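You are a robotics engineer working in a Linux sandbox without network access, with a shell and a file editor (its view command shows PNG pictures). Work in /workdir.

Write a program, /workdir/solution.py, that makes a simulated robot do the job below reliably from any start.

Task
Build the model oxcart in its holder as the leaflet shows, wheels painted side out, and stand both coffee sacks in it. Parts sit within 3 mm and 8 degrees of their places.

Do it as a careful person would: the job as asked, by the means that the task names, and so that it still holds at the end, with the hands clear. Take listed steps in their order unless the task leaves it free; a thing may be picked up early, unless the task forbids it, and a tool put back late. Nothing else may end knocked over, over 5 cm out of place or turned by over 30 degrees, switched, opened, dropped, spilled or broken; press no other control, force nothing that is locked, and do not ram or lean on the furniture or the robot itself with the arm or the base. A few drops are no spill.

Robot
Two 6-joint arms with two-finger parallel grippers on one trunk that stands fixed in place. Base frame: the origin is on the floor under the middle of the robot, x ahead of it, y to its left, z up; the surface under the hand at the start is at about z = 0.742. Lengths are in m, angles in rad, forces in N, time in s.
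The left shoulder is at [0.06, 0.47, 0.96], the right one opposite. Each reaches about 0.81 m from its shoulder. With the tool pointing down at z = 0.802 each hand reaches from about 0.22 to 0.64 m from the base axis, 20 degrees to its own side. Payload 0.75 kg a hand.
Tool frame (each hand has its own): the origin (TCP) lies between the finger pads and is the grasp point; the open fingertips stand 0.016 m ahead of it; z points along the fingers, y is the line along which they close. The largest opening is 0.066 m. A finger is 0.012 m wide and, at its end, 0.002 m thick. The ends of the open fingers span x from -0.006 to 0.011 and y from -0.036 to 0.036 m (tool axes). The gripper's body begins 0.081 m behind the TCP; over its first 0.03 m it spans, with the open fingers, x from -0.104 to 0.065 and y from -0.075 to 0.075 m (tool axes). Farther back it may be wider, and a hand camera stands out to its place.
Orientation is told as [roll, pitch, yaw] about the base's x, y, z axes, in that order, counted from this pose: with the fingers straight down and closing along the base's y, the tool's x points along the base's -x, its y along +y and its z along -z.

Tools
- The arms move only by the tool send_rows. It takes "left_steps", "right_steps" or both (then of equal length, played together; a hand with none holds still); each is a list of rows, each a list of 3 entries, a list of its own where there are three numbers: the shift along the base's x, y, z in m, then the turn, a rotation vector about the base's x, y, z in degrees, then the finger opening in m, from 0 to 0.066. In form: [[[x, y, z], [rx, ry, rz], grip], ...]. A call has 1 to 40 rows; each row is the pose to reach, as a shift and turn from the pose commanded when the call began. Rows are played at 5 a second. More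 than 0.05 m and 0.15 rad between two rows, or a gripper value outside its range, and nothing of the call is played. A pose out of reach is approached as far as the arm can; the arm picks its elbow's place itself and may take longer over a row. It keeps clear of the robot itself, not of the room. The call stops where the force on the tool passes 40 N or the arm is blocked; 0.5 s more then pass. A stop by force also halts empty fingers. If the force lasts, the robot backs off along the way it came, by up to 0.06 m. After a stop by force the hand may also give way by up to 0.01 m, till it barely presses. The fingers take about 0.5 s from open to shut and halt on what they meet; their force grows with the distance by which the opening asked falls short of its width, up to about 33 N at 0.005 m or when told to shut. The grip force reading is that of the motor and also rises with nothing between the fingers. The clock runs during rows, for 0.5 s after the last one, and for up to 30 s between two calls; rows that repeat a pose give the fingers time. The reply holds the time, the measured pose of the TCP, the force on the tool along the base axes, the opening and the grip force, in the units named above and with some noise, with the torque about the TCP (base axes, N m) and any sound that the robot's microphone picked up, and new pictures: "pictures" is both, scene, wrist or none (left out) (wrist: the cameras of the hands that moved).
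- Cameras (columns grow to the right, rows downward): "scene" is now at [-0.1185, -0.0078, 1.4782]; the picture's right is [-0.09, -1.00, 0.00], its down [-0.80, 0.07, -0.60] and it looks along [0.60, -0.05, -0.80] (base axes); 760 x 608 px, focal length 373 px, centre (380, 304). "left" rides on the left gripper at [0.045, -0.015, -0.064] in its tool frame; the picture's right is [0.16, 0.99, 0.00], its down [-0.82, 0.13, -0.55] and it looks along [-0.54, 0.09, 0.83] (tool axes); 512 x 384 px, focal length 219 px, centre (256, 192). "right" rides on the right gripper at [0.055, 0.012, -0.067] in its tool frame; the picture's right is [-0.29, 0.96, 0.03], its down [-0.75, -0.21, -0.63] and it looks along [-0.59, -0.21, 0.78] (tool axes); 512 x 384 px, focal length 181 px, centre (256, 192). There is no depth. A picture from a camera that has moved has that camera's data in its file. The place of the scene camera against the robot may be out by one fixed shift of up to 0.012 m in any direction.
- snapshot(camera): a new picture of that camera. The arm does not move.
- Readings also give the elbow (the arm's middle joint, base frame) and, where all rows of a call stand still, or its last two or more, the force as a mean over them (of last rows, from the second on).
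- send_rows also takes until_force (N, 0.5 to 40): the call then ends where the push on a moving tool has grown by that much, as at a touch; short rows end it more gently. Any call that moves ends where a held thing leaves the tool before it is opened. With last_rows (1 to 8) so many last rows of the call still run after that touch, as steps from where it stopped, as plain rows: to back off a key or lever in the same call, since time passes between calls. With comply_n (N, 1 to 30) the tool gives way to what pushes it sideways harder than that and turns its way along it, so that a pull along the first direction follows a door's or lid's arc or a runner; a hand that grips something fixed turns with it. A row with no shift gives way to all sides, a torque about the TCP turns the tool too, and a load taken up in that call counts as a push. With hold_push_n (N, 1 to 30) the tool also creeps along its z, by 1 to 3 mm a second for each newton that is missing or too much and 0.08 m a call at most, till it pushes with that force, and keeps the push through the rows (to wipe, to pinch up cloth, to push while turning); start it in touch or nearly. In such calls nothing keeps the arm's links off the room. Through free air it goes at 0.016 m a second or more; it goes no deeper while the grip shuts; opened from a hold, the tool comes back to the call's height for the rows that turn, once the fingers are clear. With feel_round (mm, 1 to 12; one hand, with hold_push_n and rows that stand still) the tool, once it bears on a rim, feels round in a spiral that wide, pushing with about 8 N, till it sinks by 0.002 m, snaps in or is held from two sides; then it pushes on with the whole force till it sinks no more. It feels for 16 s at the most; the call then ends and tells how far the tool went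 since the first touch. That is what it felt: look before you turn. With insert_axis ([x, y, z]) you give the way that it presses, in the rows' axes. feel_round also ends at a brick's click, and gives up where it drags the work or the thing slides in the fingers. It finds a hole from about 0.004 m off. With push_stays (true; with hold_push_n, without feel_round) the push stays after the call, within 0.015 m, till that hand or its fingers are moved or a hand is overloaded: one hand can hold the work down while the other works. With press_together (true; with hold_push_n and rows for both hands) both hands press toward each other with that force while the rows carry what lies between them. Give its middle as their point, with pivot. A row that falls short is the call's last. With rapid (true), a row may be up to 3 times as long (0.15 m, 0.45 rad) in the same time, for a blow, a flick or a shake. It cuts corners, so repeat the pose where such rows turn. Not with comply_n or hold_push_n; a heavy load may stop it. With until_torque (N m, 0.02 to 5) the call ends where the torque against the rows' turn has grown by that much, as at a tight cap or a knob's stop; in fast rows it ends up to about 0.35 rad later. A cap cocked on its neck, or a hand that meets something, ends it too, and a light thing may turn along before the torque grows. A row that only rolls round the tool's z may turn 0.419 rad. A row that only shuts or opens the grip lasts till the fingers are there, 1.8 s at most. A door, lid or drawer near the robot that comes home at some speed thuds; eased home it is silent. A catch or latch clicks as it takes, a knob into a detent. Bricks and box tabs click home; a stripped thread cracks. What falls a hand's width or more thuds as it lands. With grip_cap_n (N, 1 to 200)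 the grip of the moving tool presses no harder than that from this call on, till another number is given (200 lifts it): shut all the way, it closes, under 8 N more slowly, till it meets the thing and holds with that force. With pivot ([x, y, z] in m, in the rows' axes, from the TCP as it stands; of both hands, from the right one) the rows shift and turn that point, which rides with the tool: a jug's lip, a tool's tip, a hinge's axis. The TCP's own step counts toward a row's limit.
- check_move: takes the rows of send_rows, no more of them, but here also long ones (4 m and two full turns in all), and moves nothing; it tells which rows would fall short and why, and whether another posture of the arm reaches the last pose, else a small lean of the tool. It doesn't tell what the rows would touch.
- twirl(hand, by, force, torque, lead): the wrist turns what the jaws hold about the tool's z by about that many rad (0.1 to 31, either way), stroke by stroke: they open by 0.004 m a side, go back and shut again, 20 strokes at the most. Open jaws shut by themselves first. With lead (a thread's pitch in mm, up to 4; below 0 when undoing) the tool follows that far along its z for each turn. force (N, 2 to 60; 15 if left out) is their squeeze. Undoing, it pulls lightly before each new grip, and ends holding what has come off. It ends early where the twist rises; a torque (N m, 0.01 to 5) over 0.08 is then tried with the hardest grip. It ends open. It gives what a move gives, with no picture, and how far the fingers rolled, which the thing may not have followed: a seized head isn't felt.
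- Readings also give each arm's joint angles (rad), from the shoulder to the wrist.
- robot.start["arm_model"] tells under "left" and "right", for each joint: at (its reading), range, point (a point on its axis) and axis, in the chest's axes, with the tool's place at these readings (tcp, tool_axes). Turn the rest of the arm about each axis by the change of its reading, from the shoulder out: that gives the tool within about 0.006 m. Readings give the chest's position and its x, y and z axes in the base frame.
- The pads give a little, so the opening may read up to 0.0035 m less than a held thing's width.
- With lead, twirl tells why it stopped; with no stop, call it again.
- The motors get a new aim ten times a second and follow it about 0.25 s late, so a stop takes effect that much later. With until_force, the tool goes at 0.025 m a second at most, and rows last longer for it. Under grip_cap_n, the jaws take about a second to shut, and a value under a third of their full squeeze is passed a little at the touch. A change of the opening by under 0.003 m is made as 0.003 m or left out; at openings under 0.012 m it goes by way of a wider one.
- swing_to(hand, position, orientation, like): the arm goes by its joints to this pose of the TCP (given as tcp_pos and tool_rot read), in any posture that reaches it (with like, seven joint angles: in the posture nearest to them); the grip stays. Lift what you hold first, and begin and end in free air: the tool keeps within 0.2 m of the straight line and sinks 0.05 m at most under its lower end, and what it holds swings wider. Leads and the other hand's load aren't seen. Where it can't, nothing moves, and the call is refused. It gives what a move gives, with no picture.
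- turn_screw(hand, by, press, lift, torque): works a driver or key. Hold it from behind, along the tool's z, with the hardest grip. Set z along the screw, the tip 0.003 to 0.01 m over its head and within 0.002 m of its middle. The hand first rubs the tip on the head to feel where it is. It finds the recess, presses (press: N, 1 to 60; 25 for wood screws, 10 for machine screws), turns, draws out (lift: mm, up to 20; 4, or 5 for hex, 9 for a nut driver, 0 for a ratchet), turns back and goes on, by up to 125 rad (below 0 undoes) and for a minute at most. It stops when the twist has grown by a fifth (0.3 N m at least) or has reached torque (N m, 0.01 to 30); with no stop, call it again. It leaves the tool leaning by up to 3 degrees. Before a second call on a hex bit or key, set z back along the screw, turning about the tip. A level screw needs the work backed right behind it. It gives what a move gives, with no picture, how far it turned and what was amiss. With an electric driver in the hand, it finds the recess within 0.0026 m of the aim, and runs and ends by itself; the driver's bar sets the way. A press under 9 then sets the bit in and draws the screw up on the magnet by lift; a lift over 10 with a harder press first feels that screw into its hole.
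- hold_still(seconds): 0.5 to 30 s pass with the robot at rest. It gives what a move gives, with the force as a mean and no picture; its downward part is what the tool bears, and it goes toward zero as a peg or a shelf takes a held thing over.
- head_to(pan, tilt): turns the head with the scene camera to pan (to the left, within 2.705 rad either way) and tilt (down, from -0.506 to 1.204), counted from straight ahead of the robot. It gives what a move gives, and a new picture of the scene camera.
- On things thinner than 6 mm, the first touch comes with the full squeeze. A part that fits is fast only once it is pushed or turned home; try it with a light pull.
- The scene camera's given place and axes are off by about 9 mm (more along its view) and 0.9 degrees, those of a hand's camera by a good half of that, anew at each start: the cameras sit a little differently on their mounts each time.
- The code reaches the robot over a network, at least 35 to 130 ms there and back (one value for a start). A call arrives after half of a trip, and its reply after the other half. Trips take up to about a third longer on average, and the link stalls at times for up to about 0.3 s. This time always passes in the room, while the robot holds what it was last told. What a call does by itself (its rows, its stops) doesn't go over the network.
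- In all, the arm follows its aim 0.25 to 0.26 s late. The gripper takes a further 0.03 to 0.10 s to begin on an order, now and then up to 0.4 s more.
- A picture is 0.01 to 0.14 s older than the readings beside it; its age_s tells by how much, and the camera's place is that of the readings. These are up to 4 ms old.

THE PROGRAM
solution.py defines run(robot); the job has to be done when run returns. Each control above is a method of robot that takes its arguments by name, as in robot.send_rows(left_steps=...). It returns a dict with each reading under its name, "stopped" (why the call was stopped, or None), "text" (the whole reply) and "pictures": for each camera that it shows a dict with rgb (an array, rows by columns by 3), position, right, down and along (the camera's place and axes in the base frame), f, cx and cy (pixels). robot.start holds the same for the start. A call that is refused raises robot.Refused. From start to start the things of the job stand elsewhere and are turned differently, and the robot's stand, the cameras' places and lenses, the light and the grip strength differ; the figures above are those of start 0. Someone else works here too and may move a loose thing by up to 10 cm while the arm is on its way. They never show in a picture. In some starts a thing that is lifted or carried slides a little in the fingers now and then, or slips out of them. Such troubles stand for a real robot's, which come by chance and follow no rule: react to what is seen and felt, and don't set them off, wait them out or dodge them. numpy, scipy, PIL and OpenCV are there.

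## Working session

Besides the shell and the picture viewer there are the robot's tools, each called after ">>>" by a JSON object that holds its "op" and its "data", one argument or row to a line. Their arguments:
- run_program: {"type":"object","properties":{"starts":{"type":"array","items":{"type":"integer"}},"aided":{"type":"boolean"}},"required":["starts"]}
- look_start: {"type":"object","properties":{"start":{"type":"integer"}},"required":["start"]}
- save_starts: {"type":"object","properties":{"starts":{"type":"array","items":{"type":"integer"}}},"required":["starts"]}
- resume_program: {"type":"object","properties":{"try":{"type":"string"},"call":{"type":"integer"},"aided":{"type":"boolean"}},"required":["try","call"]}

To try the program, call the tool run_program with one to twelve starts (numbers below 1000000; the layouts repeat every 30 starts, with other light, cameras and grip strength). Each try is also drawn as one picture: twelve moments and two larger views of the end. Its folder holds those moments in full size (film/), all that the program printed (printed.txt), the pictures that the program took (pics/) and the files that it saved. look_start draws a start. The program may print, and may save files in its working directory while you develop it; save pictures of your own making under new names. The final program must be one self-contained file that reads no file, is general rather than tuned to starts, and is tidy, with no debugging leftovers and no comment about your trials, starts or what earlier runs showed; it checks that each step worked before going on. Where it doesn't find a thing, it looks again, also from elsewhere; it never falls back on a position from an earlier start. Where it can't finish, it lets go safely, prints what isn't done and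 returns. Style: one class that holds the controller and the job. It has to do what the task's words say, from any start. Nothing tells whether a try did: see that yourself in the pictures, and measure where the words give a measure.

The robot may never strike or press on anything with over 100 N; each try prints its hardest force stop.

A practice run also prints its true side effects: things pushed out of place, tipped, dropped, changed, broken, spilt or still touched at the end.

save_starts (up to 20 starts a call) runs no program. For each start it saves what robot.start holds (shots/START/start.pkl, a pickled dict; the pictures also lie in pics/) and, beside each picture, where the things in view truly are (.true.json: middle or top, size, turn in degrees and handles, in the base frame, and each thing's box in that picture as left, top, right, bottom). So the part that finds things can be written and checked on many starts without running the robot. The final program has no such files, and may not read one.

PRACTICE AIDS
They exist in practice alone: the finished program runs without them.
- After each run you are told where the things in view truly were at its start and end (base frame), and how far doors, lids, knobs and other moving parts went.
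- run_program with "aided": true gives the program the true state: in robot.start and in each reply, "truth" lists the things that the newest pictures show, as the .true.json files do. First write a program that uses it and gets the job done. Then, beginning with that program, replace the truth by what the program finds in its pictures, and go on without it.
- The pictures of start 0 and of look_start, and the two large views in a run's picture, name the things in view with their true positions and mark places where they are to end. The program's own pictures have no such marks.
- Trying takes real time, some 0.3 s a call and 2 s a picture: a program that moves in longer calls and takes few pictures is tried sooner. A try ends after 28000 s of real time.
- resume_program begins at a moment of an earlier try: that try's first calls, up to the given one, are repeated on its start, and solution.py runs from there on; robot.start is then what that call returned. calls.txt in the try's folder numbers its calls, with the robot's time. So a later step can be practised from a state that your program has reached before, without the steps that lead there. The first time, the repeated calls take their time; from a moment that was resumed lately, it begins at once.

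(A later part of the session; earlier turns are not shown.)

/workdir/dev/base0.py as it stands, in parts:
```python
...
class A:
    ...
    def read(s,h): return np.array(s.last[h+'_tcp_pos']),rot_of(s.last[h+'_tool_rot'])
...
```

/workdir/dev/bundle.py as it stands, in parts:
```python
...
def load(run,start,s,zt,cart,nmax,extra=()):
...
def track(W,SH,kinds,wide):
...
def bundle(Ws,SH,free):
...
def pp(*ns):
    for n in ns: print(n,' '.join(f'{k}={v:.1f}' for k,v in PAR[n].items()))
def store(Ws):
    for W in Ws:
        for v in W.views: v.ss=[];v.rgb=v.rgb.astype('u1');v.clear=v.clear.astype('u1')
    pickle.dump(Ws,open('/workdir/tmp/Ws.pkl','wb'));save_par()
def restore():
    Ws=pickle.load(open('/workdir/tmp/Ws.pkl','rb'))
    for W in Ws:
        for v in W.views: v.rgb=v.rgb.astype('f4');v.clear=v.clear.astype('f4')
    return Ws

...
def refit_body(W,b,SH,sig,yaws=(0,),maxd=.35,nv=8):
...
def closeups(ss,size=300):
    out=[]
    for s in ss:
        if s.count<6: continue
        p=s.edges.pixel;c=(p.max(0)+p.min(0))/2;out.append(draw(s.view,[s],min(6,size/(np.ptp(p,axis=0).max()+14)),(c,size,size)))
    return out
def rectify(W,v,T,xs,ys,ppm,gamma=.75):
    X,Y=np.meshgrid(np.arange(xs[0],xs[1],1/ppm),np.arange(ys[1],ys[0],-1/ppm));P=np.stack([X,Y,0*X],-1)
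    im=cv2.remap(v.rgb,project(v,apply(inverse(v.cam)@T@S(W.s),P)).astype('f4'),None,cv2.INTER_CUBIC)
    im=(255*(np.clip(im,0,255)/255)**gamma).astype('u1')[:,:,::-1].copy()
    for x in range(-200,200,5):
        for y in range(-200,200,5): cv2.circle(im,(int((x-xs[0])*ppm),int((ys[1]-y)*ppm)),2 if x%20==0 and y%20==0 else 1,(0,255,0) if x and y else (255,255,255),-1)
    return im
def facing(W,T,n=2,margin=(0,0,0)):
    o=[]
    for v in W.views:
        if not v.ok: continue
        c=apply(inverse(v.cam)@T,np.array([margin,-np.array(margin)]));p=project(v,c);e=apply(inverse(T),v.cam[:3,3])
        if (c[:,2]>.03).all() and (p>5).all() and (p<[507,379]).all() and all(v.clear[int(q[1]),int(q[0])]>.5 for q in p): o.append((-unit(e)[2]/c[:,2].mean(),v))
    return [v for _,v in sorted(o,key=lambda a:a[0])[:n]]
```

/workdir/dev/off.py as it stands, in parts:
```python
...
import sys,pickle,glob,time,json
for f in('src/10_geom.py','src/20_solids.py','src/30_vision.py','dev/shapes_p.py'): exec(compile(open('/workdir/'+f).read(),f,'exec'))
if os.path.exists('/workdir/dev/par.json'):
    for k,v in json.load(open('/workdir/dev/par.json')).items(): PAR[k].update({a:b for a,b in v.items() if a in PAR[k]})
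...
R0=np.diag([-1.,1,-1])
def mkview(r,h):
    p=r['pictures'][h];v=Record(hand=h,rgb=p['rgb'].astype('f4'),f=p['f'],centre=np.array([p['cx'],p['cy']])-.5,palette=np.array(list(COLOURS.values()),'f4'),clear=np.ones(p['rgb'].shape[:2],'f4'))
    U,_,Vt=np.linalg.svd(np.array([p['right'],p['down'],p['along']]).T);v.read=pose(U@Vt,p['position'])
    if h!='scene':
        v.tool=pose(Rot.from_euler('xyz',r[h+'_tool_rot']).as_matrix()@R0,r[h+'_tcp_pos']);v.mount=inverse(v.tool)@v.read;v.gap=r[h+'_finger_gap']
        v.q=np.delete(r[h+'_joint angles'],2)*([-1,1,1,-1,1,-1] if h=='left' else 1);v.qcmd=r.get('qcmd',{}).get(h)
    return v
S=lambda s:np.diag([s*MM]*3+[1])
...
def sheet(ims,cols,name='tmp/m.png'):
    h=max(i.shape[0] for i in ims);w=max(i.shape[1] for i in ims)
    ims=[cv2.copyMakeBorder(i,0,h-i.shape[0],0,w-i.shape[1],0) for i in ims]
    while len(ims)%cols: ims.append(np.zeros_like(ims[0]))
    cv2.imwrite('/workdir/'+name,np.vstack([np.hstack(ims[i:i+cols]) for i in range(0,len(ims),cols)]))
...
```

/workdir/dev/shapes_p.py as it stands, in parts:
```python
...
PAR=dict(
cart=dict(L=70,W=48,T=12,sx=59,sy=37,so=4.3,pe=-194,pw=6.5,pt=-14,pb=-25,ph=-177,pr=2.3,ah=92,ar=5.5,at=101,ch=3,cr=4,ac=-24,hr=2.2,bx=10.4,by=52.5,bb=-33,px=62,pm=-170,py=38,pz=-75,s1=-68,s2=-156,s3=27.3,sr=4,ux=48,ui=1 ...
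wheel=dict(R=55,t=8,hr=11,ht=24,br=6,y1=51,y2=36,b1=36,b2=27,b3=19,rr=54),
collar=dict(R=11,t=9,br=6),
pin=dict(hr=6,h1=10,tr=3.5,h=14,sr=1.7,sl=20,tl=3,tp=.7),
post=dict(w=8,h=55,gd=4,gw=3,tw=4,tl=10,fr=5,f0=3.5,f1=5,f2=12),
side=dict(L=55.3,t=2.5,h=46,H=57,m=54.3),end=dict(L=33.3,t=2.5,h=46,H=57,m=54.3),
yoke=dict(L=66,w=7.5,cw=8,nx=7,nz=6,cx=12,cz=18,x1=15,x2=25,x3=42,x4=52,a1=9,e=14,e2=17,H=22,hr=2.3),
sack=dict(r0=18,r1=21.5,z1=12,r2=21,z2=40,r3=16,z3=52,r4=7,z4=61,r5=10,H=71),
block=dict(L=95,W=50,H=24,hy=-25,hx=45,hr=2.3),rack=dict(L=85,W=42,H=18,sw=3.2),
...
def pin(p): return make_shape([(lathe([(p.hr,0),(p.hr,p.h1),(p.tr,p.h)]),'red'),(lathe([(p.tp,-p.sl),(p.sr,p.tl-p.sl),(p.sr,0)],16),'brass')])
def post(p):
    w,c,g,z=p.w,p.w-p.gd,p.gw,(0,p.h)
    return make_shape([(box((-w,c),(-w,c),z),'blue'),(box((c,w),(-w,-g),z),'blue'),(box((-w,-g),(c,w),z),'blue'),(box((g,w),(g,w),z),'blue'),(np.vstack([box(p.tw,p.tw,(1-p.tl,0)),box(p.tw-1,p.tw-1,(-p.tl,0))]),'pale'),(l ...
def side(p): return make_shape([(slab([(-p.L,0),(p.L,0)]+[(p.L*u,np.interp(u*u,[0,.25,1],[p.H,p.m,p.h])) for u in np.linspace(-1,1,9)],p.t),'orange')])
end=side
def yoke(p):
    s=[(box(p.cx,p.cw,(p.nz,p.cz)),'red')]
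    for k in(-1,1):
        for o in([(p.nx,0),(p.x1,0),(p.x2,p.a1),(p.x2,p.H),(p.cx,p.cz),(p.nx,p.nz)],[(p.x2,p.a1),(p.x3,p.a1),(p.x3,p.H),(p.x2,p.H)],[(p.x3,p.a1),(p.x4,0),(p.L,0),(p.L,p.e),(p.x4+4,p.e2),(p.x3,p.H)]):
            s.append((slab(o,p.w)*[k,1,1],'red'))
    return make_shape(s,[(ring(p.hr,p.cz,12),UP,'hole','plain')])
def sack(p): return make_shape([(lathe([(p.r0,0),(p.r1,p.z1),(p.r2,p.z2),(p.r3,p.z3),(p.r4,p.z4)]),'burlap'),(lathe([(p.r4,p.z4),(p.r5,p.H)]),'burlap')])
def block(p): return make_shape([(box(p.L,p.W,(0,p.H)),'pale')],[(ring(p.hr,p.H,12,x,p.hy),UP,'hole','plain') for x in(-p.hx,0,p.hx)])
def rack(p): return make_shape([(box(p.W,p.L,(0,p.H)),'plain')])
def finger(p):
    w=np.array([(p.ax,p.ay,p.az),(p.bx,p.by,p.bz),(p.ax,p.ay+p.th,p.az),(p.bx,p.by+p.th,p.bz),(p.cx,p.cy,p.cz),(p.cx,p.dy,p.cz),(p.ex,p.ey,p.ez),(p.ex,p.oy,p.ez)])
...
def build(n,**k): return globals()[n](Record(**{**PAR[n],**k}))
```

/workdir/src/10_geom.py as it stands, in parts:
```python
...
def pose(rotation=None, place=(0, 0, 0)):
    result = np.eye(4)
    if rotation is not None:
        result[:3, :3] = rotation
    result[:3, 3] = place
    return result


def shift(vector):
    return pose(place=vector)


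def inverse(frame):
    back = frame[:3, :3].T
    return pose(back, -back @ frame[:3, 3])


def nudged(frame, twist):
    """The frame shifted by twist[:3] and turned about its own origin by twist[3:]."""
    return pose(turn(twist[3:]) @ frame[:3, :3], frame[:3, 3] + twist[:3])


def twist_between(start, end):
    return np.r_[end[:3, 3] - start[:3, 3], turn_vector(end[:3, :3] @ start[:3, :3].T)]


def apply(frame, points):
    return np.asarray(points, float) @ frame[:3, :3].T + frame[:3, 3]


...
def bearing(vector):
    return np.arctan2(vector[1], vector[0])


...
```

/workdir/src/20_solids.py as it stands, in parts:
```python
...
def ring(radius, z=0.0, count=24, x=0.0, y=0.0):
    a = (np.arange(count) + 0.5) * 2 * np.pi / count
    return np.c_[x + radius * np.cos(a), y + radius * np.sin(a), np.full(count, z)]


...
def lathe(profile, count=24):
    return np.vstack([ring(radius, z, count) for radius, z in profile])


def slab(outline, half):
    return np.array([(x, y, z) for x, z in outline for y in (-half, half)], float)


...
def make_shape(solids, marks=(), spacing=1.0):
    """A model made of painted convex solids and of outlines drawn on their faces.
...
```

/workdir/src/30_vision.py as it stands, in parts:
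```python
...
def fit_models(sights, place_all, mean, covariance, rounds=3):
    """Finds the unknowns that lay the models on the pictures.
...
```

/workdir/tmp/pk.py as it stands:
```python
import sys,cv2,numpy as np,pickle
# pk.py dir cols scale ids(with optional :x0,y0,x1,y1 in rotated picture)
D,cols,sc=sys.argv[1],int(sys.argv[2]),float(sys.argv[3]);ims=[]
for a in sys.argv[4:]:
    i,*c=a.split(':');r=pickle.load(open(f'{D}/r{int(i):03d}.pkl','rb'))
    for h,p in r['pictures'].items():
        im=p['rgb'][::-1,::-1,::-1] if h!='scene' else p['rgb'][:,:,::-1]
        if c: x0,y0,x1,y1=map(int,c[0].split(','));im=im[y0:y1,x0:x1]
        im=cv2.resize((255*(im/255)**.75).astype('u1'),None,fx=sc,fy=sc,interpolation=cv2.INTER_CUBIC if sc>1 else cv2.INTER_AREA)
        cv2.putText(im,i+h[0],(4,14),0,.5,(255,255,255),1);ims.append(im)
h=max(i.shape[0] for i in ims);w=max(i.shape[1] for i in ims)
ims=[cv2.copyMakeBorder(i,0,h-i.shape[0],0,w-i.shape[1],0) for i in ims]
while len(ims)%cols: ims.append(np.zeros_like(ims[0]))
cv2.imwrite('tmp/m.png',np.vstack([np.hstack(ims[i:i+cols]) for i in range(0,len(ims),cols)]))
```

View /workdir/tmp/m.png

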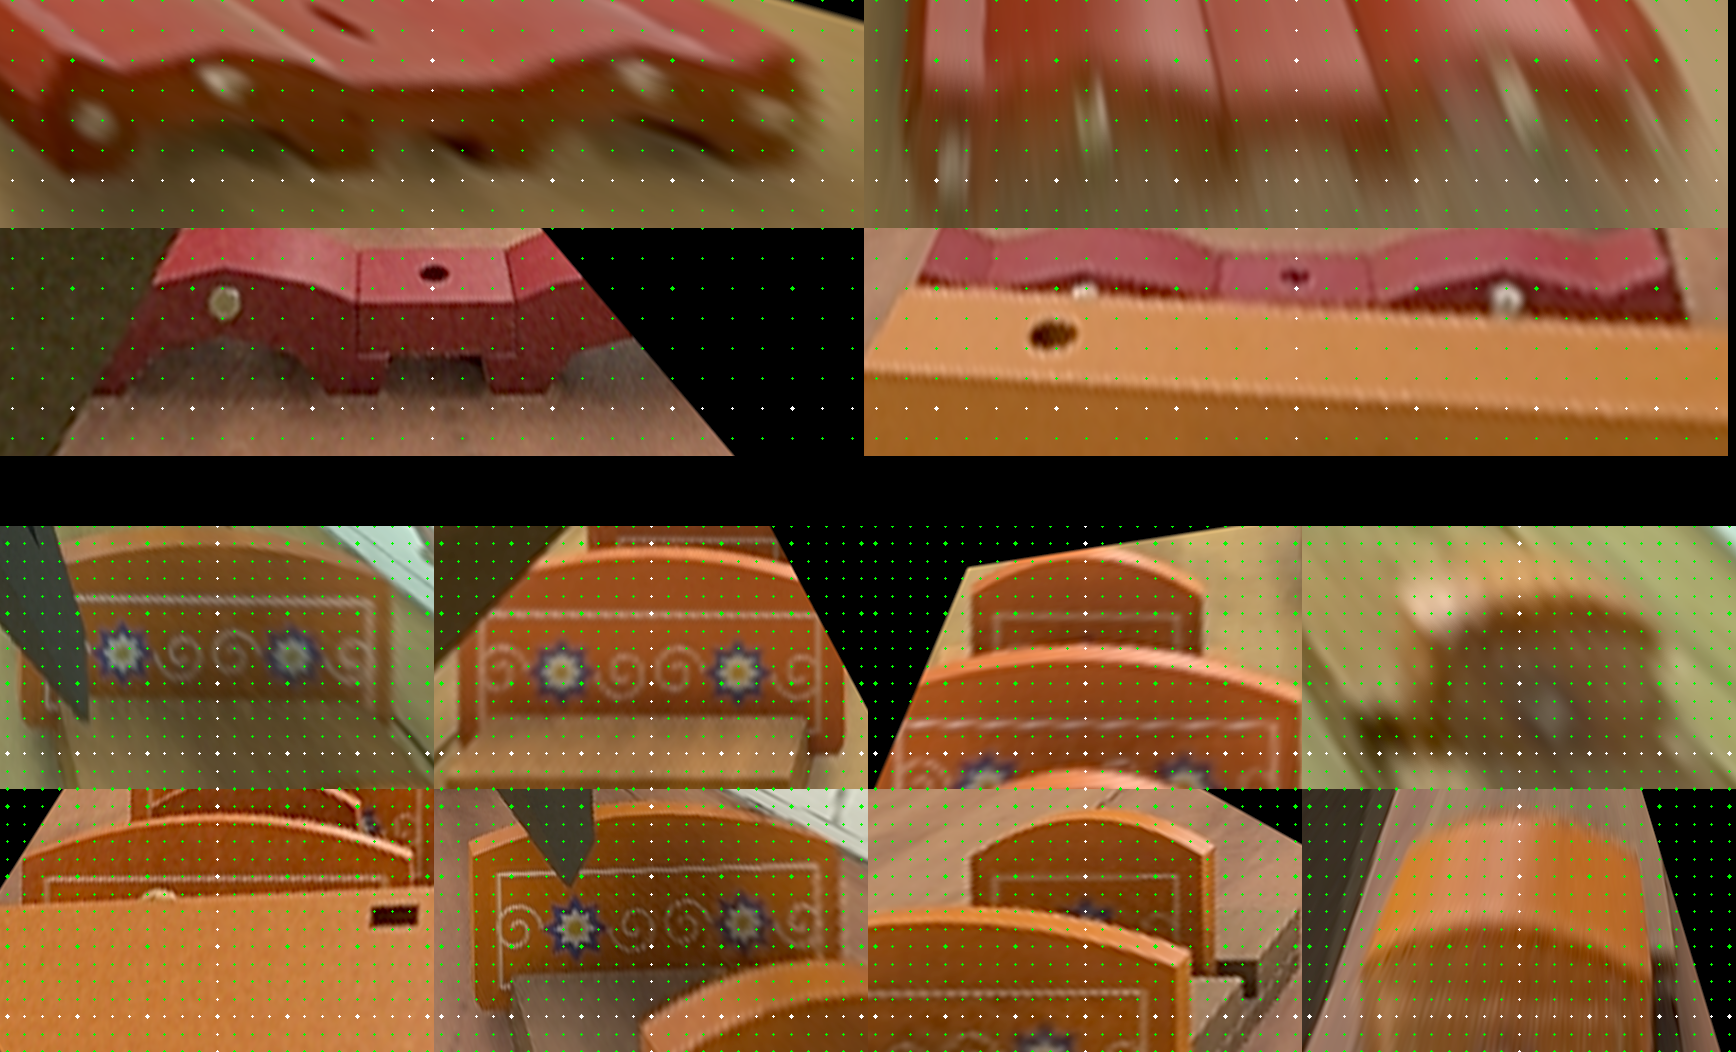

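```bash
cd /workdir && python tmp/pk.py runs/008_start12 4 0.9 6 8 10 12 18 19 20 21
```

```text
(no output)
```

View /workdir/tmp/m.png

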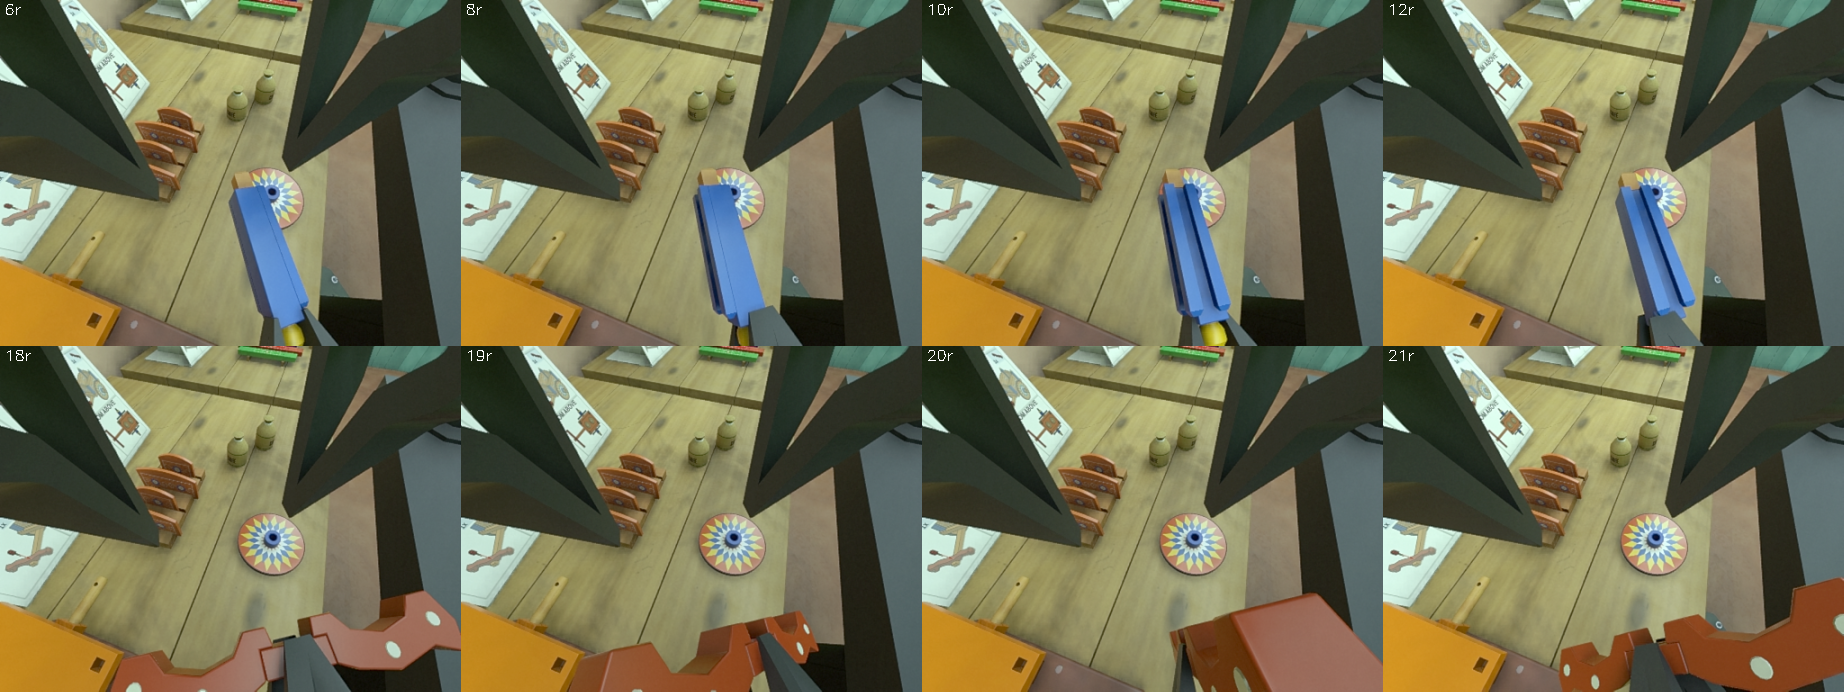

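```bash
cd /workdir && python tmp/pk.py runs/008_start12 4 3.6 6:240,175,365,384 9:240,175,365,384 10:240,175,365,384 11:240,175,365,384; cp tmp/m.png tmp/m2.png; cat > tmp/t.py <<'E'
exec(open('dev/bundle.py').read())
Ws=restore();ims=[];SH={k:build(k) for k in PAR};OK=.5
for W in Ws:
    track(W,SH,['cart','wheel','post','side','end'],True)
    for b in list(W.bodies):
        if b.kind=='post': ims+=closeups(refit_body(W,b,SH,[.002]*3+[.02,.02,.03],np.arange(4)*np.pi/2,nv=4)[:2],225)
sheet(ims,8);sheet([cv2.imread('tmp/m2.png'),cv2.imread('tmp/m.png')],1)
E
python tmp/t.py
```

```text
post 4 [0.67, 0.61, 0.58, 0.64] [-0.574  0.5    1.39  22.33  26.238  1.803]
post 4 [0.5, 0.42, 0.35, 0.41] [  0.128   0.786   0.968  24.292 -34.993   6.398]
post 4 [0.56, 0.57, 0.51, 0.55] [  -0.296    0.352   -1.38     3.441    5.115 1595.065]
post 4 [0.53, 0.53, 0.49, 0.51] [  0.146  -0.561  -0.3    -6.473  -0.581 -11.128]
post 4 [0.47, 0.42, 0.39, 0.43] [ 0.372  0.645 -0.01  15.09  -7.112  7.029]
post 4 [0.59, 0.52, 0.47, 0.53] [ 0.173  0.494 -0.232  3.644 -3.055 -1.157]
post 4 [0.58, 0.55, 0.54, 0.59] [    0.113     0.347    -0.004     9.303    -0.798 -1550.89 ]
post 4 [0.53, 0.44, 0.45, 0.55] [    0.179     0.008    -0.347     0.382     2.511 -1557.282]
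```

View /workdir/tmp/m.png

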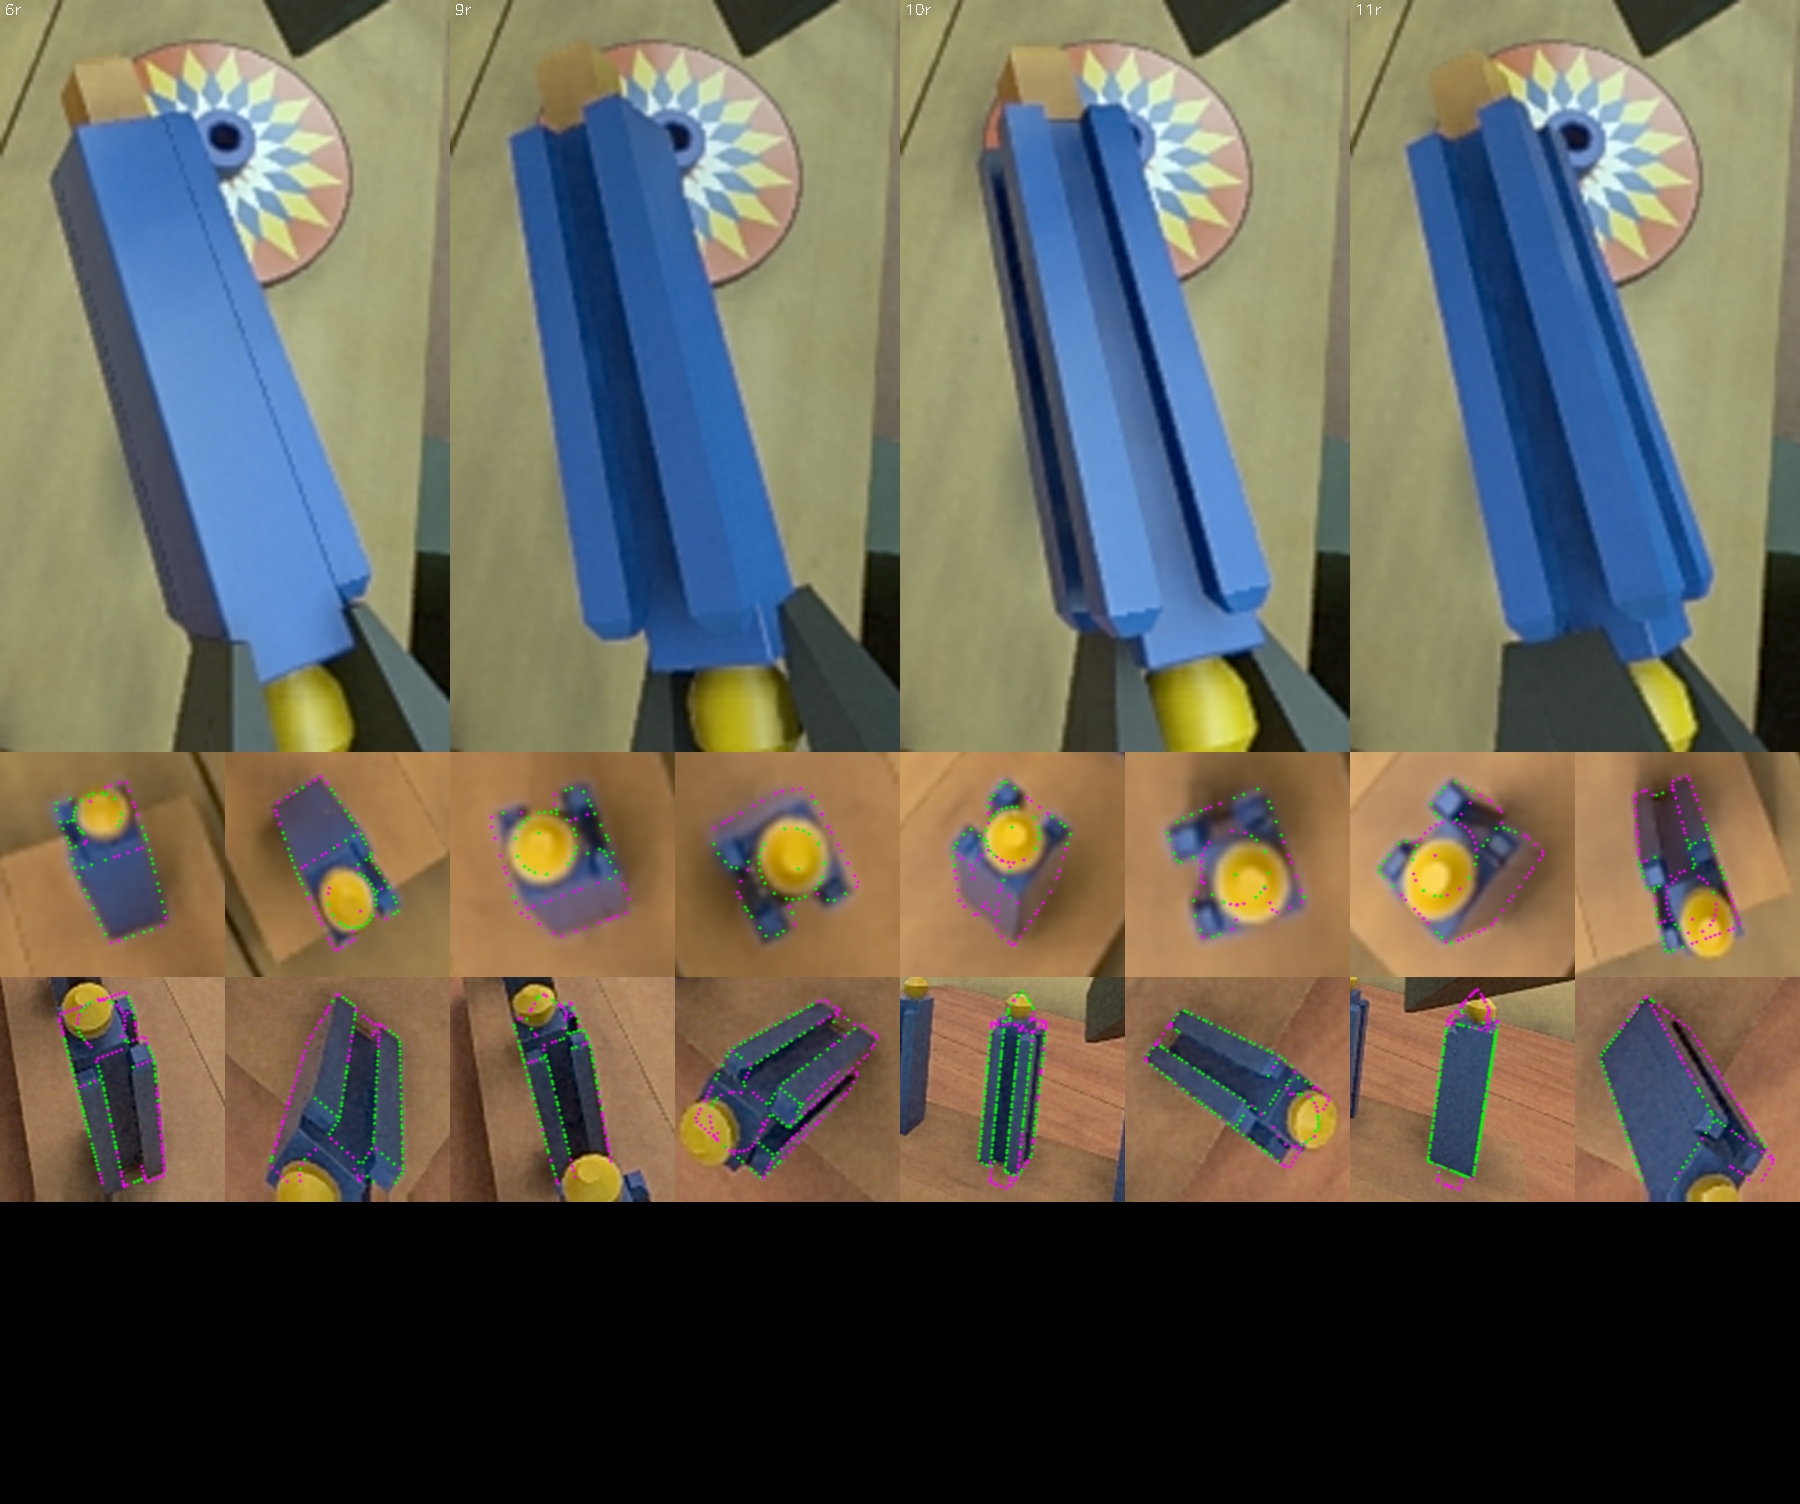

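```bash
cd /workdir && python - <<'E'
import json
s=open('dev/shapes_p.py').read()
a=s.index('post=dict');b=s.index('sack=dict')
s=s[:a]+'''post=dict(a=7,c=4,w=9,g=3,h=57,hl=50,hc=2,tw=4.1,tl=10,f0=3,fr=5,f1=4,f2=10,ft=2),
side=dict(L=55.3,t=2.5,h=45,H=57,m=54,fx=47.5,fz=39.5,rx=25,rz=23.5,rr=7.5),end=dict(L=33.3,t=2.5,h=45,H=57,m=54,fx=26,fz=39.5,rx=0,rz=23.5,rr=7.5),
yoke=dict(L=66,w=7,cw=8,nx=7.5,n0=9.5,nz=7,cx=13,cz=16,x1=18,x2=25,a1=8,a2=10,xm=35,x3=45,x4=52,x5=62,e=14,e2=17,e3=20,x6=62,H=22,hr=2.3),
'''+s[b:]
a=s.index('def post');b=s.index('def sack')
s=s[:a]+'''def post(p):
    def lip(x,y): return np.vstack([box(x,y,(0,p.hl)),box((x[0],x[1]-1),(y[0]+1,y[1]-1),(0,p.hl+p.hc))])
    lips=[lip((p.c,p.w),y) for y in((-p.a,-p.g),(p.g,p.a))]
    return make_shape([(box((-p.a,p.c),(-p.a,p.c),(0,p.h)),'blue')]+[(l[:,o],'blue') for l in lips for o in([0,1,2],[1,0,2])]+[(np.vstack([box(p.tw,p.tw,(1.5-p.tl,0)),box(p.tw-1,p.tw-1,(-p.tl,0))]),'pale'),(lathe([(p.f0,p.h),(p.fr,p.h+p.f1),(p.ft,p.h+p.f2)],16),'yellow')])
def side(p):
    m=[(ring(p.rr,p.t,16,x,p.rz)@R.T,R[:,2],'blue','orange') for x in({-p.rx,p.rx}) for R in(rx(np.pi/2),rz(np.pi)@rx(np.pi/2))]
    return make_shape([(slab([(-p.L,0),(p.L,0)]+[(p.L*u,np.interp(u*u,[0,.25,1],[p.H,p.m,p.h])) for u in np.linspace(-1,1,9)],p.t),'orange')],m)
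end=side
def yoke(p):
    s=[(box(p.cx,p.cw,(p.nz,p.cz)),'red')]
    for k in(-1,1):
        for o in([(p.n0,0),(p.x1,0),(p.x2,p.a1),(p.x2,(p.H+p.cz)/2+1),(p.cx,p.cz),(p.nx,p.nz),(p.nx,3)],[(p.x2,p.a1),(p.xm,p.a2),(p.xm,p.H),(p.x2,(p.H+p.cz)/2+1)],[(p.xm,p.a2),(p.x3,p.a1),(p.x4-2,p.e2),(p.xm,p.H)],[(p.x3,p.a1),(p.x4,0),(p.x5,0),(p.L,p.e),(p.x6,p.e3),(p.x4-2,p.e2)]):
            s.append((slab(o,p.w)*[k,1,1],'red'))
    return make_shape(s,[(ring(p.hr,p.cz,12),UP,'hole','plain')])
'''+s[b:]
open('dev/shapes_p.py','w').write(s)
p=json.load(open('dev/par.json'))
for k in('post','side','end','yoke'): del p[k]
p['cart']['H']=84
json.dump(p,open('dev/par.json','w'))
E
cat > tmp/b4.py <<'E'
exec(open('dev/bundle.py').read())
Ws=restore()[:2];SH={k:build(k) for k in PAR};OK=.5
Ws[1].bodies=[b for b in Ws[1].bodies if b.kind!='pin' or (b.T[1,3]>.34 and b.T[0,3]>.35)]
for W in Ws:
    for b in W.bodies:
        if b.kind=='post': b.T0=b.T0@shift([-.001,-.001,0]);b.T=b.T0.copy()
for kind,ids,off in(('post',range(6,14),.055),('yoke',(18,19,21,22),.016)):
    W=Record(s=.971,s0=.971,views=[],bodies=[Record(kind=kind,T=np.eye(4),T0=np.eye(4),sig=np.ones(6)*1e-4)]);Ws.append(W)
    for i in ids:
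        r=pickle.load(open(f'runs/008_start12/r{i:03d}.pkl','rb'));v=mkview(r,'right');v.n=i
        L=pose(Rot.from_euler('xyz',r['left_tool_rot']).as_matrix()@R0,r['left_tcp_pos']);res=[]
        for y in range(4 if kind=='post' else 1):
          for dz in(0,.007,.014):
            T=inverse(v.read)@L@shift([0,0,off+dz])@pose(R0@rz(y*np.pi/2));s=Record(view=v,shape=SH[kind],masked=False,weight=1,screens=lambda x:[])
            x,C=fit_models([s],lambda x:np.array([nudged(T,x)@S(.971)]),np.zeros(6),np.diag([.007]*3+[.05]*3)**2,5);res.append((s.score,y,nudged(T,x)))
        r=max(res,key=lambda r:r[0]);print(i,r[:2]);v.cam=v.cam0=inverse(r[2]);v.ok=True;v.q_=r[0];W.views.append(v)
    track(W,SH,[kind],False)
sheet([closeups(v.ss,300)[0] for W in Ws[2:] for v in W.views],6)
store(Ws)
E
cp tmp/Ws.pkl tmp/Ws0.pkl; rm tmp/m.png; python tmp/b4.py
```

```text
6 (np.float64(0.7366934338994487), 0)
7 (np.float64(0.7976442891138714), 0)
8 (np.float64(0.7529225708530158), 1)
9 (np.float64(0.7508260213066563), 1)
10 (np.float64(0.771906604929489), 2)
11 (np.float64(0.7456682049722755), 3)
12 (np.float64(0.6710344054400862), 3)
13 (np.float64(0.789151543090726), 0)
18 (np.float64(0.4614420797376145), 0)
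19 (np.float64(0.6226292893521), 0)
21 (np.float64(0.5867502091849325), 0)
22 (np.float64(0.46703600170450893), 0)
```

View /workdir/tmp/m.png

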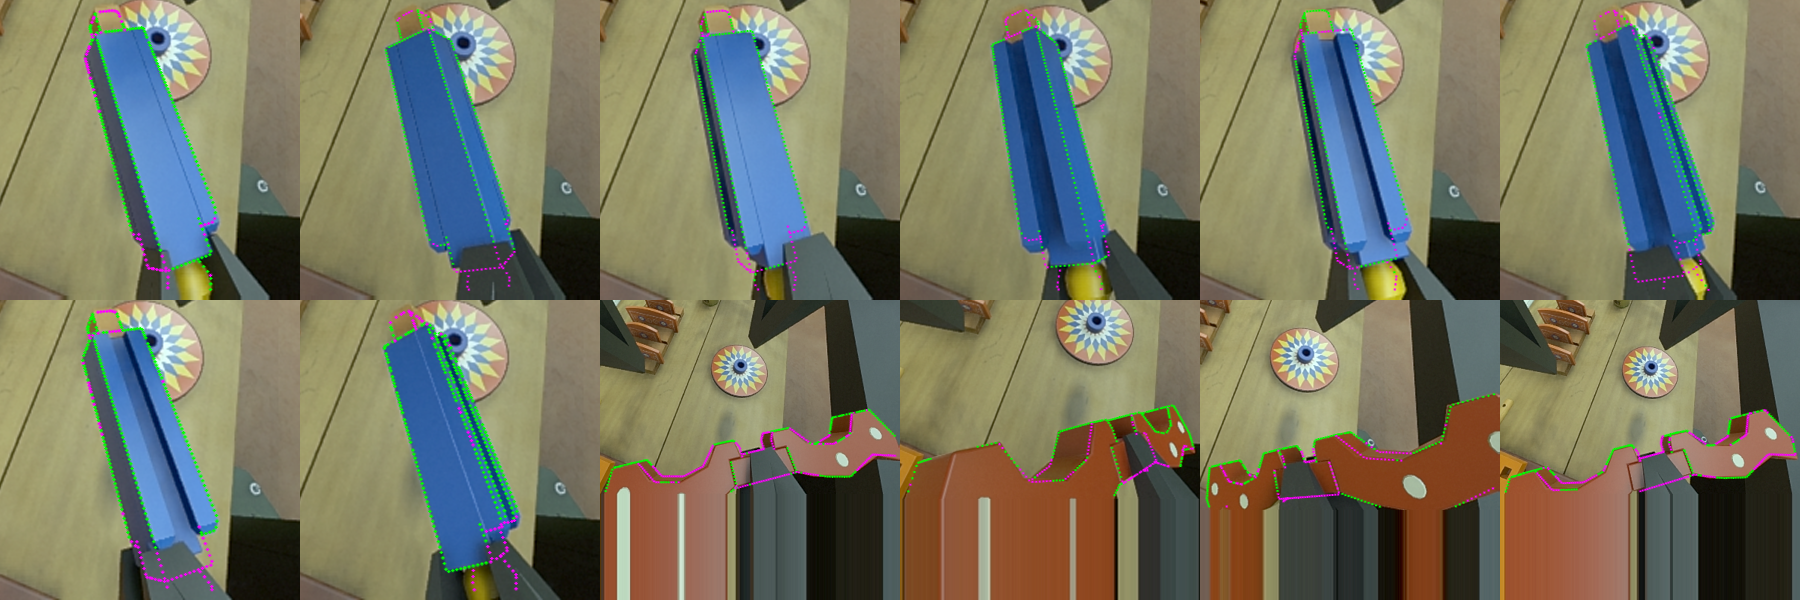

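```bash
cd /workdir && cp tmp/Ws0.pkl tmp/Ws.pkl && sed -i "s/range(4 if kind=='post' else 1)/range(1)/" tmp/b4.py && python tmp/b4.py >/dev/null && cat > tmp/b5.py <<'E'
exec(open('dev/bundle.py').read())
Ws=restore();OK=.35;DAMP=1
K=['cart','wheel','post','side','end','yoke','collar','pin']
for it in range(6):
    SH={k:build(k) for k in PAR}
    for W in Ws: track(W,SH,K,len(W.bodies)>1)
    bundle(Ws,SH,{'wheel':['hr','ht','br','R','t'],**{k:[a for a in PAR[k] if a not in('fx','fz') and (k,a)!=('end','rx')] for k in K[2:]}})
pp(*K[1:])
for W in Ws[:2]: print((W.bodies[0].T[2,3]-W.zt)/W.s,W.s,[(v.n,round(float(v.q_),2)) for v in W.views if v.q_<.7])
ims=[closeups(v.ss,300)[0] for W in Ws[2:] for v in W.views if v.n in(6,9,10,11,18,21)]
for k in K[2:]:
    ims+=[closeups([s],300)[0] for W in Ws[:2] for s in sorted([s for v in W.views if v.ok for s in v.ss if s.body.kind==k],key=lambda s:-s.n*s.q)[:1]]
sheet(ims,6)
store(Ws)
E
rm tmp/m.png; time python tmp/b5.py
```

```text
wheel R=56.0 t=7.2 hr=12.9 ht=22.6 br=6.5 y1=54.8 y2=31.4 b1=45.3 b2=25.9 b3=20.5 rr=54.0
post a=7.5 c=4.6 w=8.4 g=2.7 h=55.9 hl=51.1 hc=0.9 tw=4.2 tl=11.4 f0=2.5 fr=5.1 f1=5.8 f2=9.1 ft=2.1
side L=55.7 t=2.4 h=41.1 H=52.1 m=49.4 fx=47.5 fz=39.5 rx=25.4 rz=18.7 rr=8.1
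end L=33.6 t=2.4 h=40.4 H=51.7 m=48.8 fx=26.0 fz=39.5 rx=0.0 rz=18.1 rr=8.9
yoke L=66.4 w=7.7 cw=7.9 nx=8.3 n0=9.4 nz=6.9 cx=13.2 cz=15.6 x1=17.7 x2=23.0 a1=6.9 a2=10.0 xm=35.5 x3=47.3 x4=52.5 x5=62.0 e=12.1 e2=17.9 e3=21.4 x6=62.3 H=21.6 hr=2.4
collar R=10.8 t=8.0 br=6.5
pin hr=5.7 h1=10.8 tr=3.4 h=13.9 sr=1.6 sl=19.6 tl=3.2 tp=1.0
0.08225578289467479 0.9675044343307797 [(25, 0.48), (26, 0.54), (28, 0.42), (69, 0.0), (70, 0.0)]
0.08146101308326678 1.0342085977322122 [(24, 0.68), (25, 0.7), (26, 0.69), (27, 0.65)]
real	3m22.378s
user	3m16.452s
sys	0m3.095s
```

View /workdir/tmp/m.png

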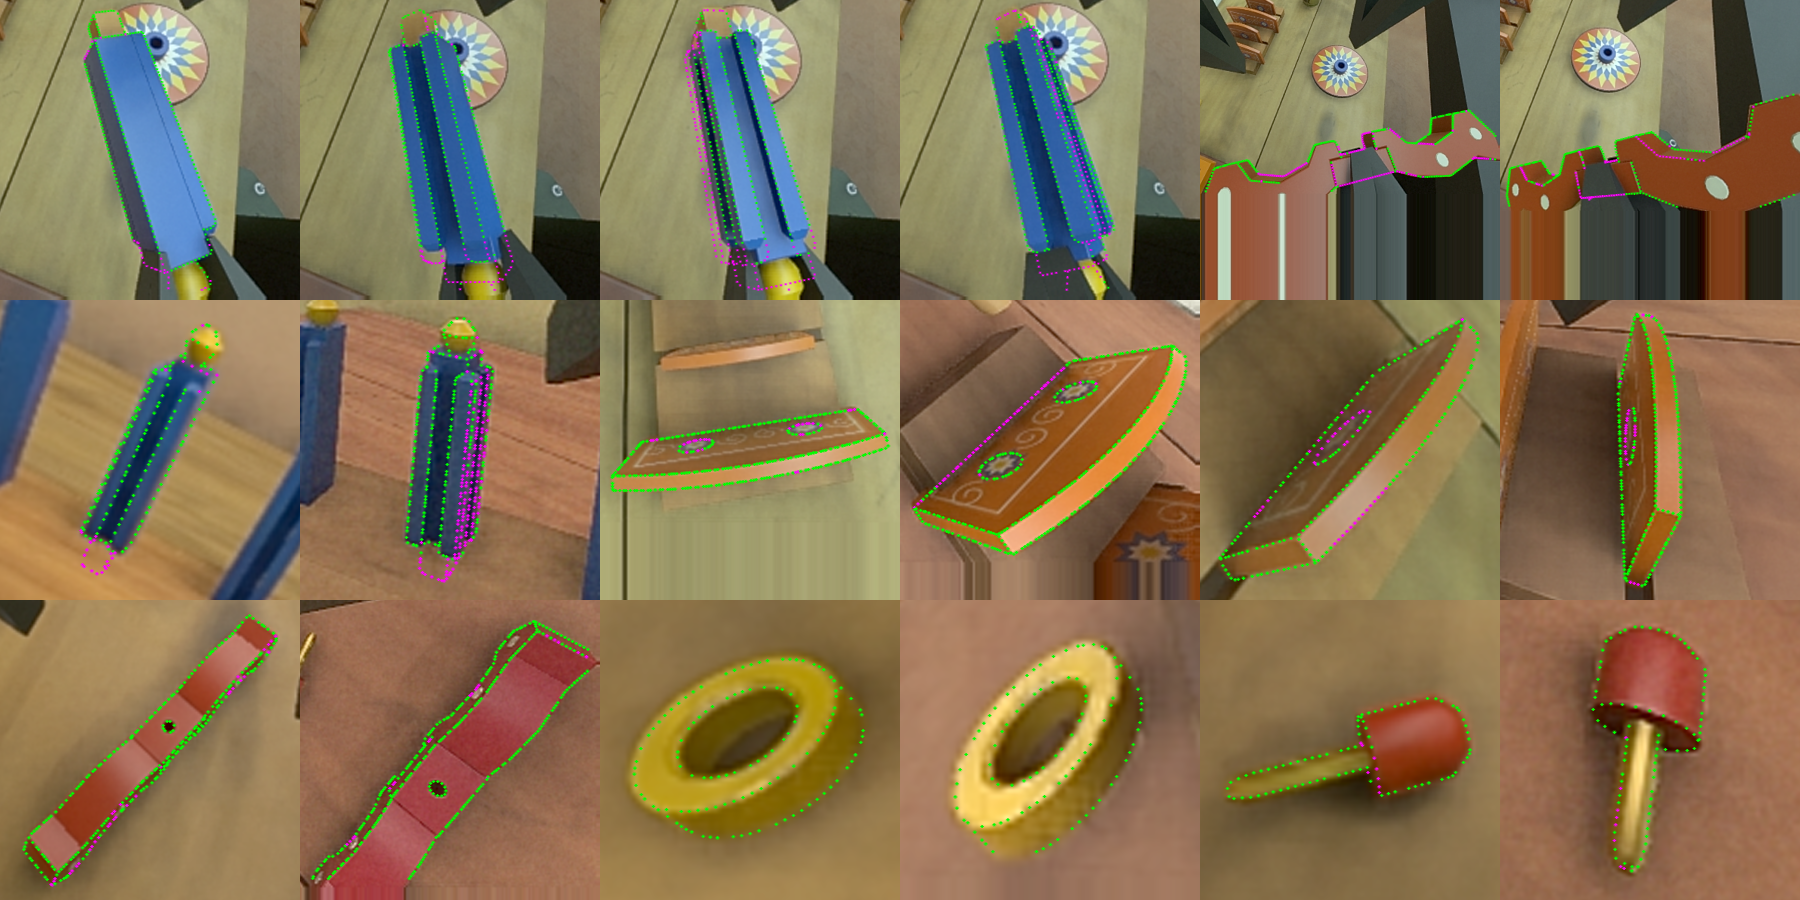

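```bash
cd /workdir && cat > tmp/t.py <<'E'
exec(open('dev/bundle.py').read())
Ws=restore();ims=[]
for W in Ws[:2]:
    print([(b.kind,(twist_between(b.T0,b.T)[:3]*1000).round(1).tolist()) for b in W.bodies])
    ps=[b for b in W.bodies if b.kind=='post'];c=np.mean([b.T[:3,3] for b in ps],0);T=pose(rz(bearing(ps[3].T[:3,3]-ps[0].T[:3,3])),c)
    ims.append(rectify(W,facing(W,T,1,(.07,0,0))[0],T,(-110,110),(-100,100),2))
    ps=[b for b in W.bodies if b.kind in('side','end')];c=np.mean([b.T[:3,3] for b in ps],0);c[2]=W.zt+.018*W.s;T=pose(rz(bearing(ps[3].T[:3,3]-ps[0].T[:3,3])),c)
    ims.append(rectify(W,facing(W,T,1,(.05,0,0))[0],T,(-110,110),(-100,100),2))
    print([apply(inverse(T),b.T[:3,3])*1000/W.s for b in ps])
SH={k:build(k) for k in PAR}
for W in Ws[:2]:
    for b in W.bodies:
        if b.kind=='sack': ims+=closeups(refit_body(W,b,SH,[.006,.006,.001,.002,.002,.002],maxd=.5)[:2],400)
sheet(ims[:4]+ims[4:6]+ims[8:],4);store(Ws)
E
rm tmp/m.png; python tmp/t.py; grep -h -o '"name": "post block"[^}]*' shots/*/pics/*true.json | sort -u | head -4;  grep -h -o '"name": "little[^}]*' shots/*/pics/*true.json | sort -u | head -3; grep -h -o '"name": "[^"]*"' shots/*/pics/*true.json | sort | uniq -c
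```

```text
[('cart', [-5.0, -2.5, 0.9]), ('wheel', [0.1, 0.1, -0.0]), ('collar', [-0.1, -0.1, 0.1]), ('wheel', [0.1, 0.2, -0.5]), ('collar', [0.1, -0.4, 0.0]), ('post', [0.0, -0.0, -0.0]), ('post', [1.2, 0.5, 0.0]), ('post', [-0.8, 0.9, 0.0]), ('post', [-0.2, 0.2, -0.0]), ('pin', [-2.6, -0.1, -1.5]), ('pin', [-0.8, -0.2, -1.4]), ('pin', [0.0, 0.0, 0.0]), ('side', [0.4, 1.0, 0.3]), ('side', [0.2, -0.6, -0.1]), ('end', [-0.0, -0.6, 0.3]), ('end', [-0.4, -1.1, 0.1]), ('yoke', [-0.1, 0.2, -0.0]), ('sack', [0.0, 0.0, 0.0]), ('sack', [0.0, 0.0, 0.0])]
[array([-61.136,  -0.046,  -9.636]), array([ 20.259,  -0.036, -10.042]), array([-20.187,   0.128,  -9.621]), array([61.064, -0.046, -9.875])]
[('cart', [-1.7, 2.6, 0.3]), ('wheel', [0.2, 0.2, 0.1]), ('collar', [0.0, -0.3, 0.0]), ('wheel', [-0.3, -0.3, -0.6]), ('collar', [-0.8, 0.9, -0.2]), ('post', [-0.2, 0.6, 0.1]), ('post', [-0.8, 1.3, 0.0]), ('post', [-0.6, -0.5, -0.0]), ('post', [0.9, 1.5, -0.1]), ('pin', [0.1, 0.9, 0.4]), ('side', [0.6, -0.3, 0.4]), ('side', [0.8, -1.6, -0.0]), ('end', [1.2, -0.7, 0.4]), ('end', [0.6, -1.7, 0.2]), ('yoke', [0.2, -0.1, -0.3]), ('sack', [0.0, 0.0, 0.0])]
[array([-60.645,   0.07 ,  -9.632]), array([20.143, -0.103, -9.998]), array([-20.461,  -0.037,  -9.554]), array([60.963,  0.07 , -9.753])]
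sack 3 [0.66] [ 1.201  1.432 -3.74  -0.08   1.213  0.064]
sack 6 [0.57] [ 0.928  0.099 -4.492 -0.636  2.203  0.058]
sack 8 [0.7] [-0.311 -1.4   -2.42  -1.705  4.861  0.17 ]
"name": "little coffee sack", "centre": [0.292, -0.147, 0.776], "size": [0.044, 0.044, 0.073], "yaw": 120.0, "tilt": 0, "foot_top_z": [0.74, 0.812]
"name": "little coffee sack", "centre": [0.292, -0.147, 0.776], "size": [0.044, 0.044, 0.073], "yaw": 120.0, "tilt": 0, "foot_top_z": [0.74, 0.812], "box": [167, 11, 211, 58]
"name": "little coffee sack", "centre": [0.292, -0.147, 0.776], "size": [0.044, 0.044, 0.073], "yaw": 120.0, "tilt": 0, "foot_top_z": [0.74, 0.812], "box": [427, 367, 445, 390]
    168 "name": "axle collar"
    180 "name": "end board"
    360 "name": "grooved post"
    240 "name": "linchpin"
     42 "name": "little coffee sack"
     90 "name": "ox yoke"
    180 "name": "painted wheel"
    180 "name": "side board"
```

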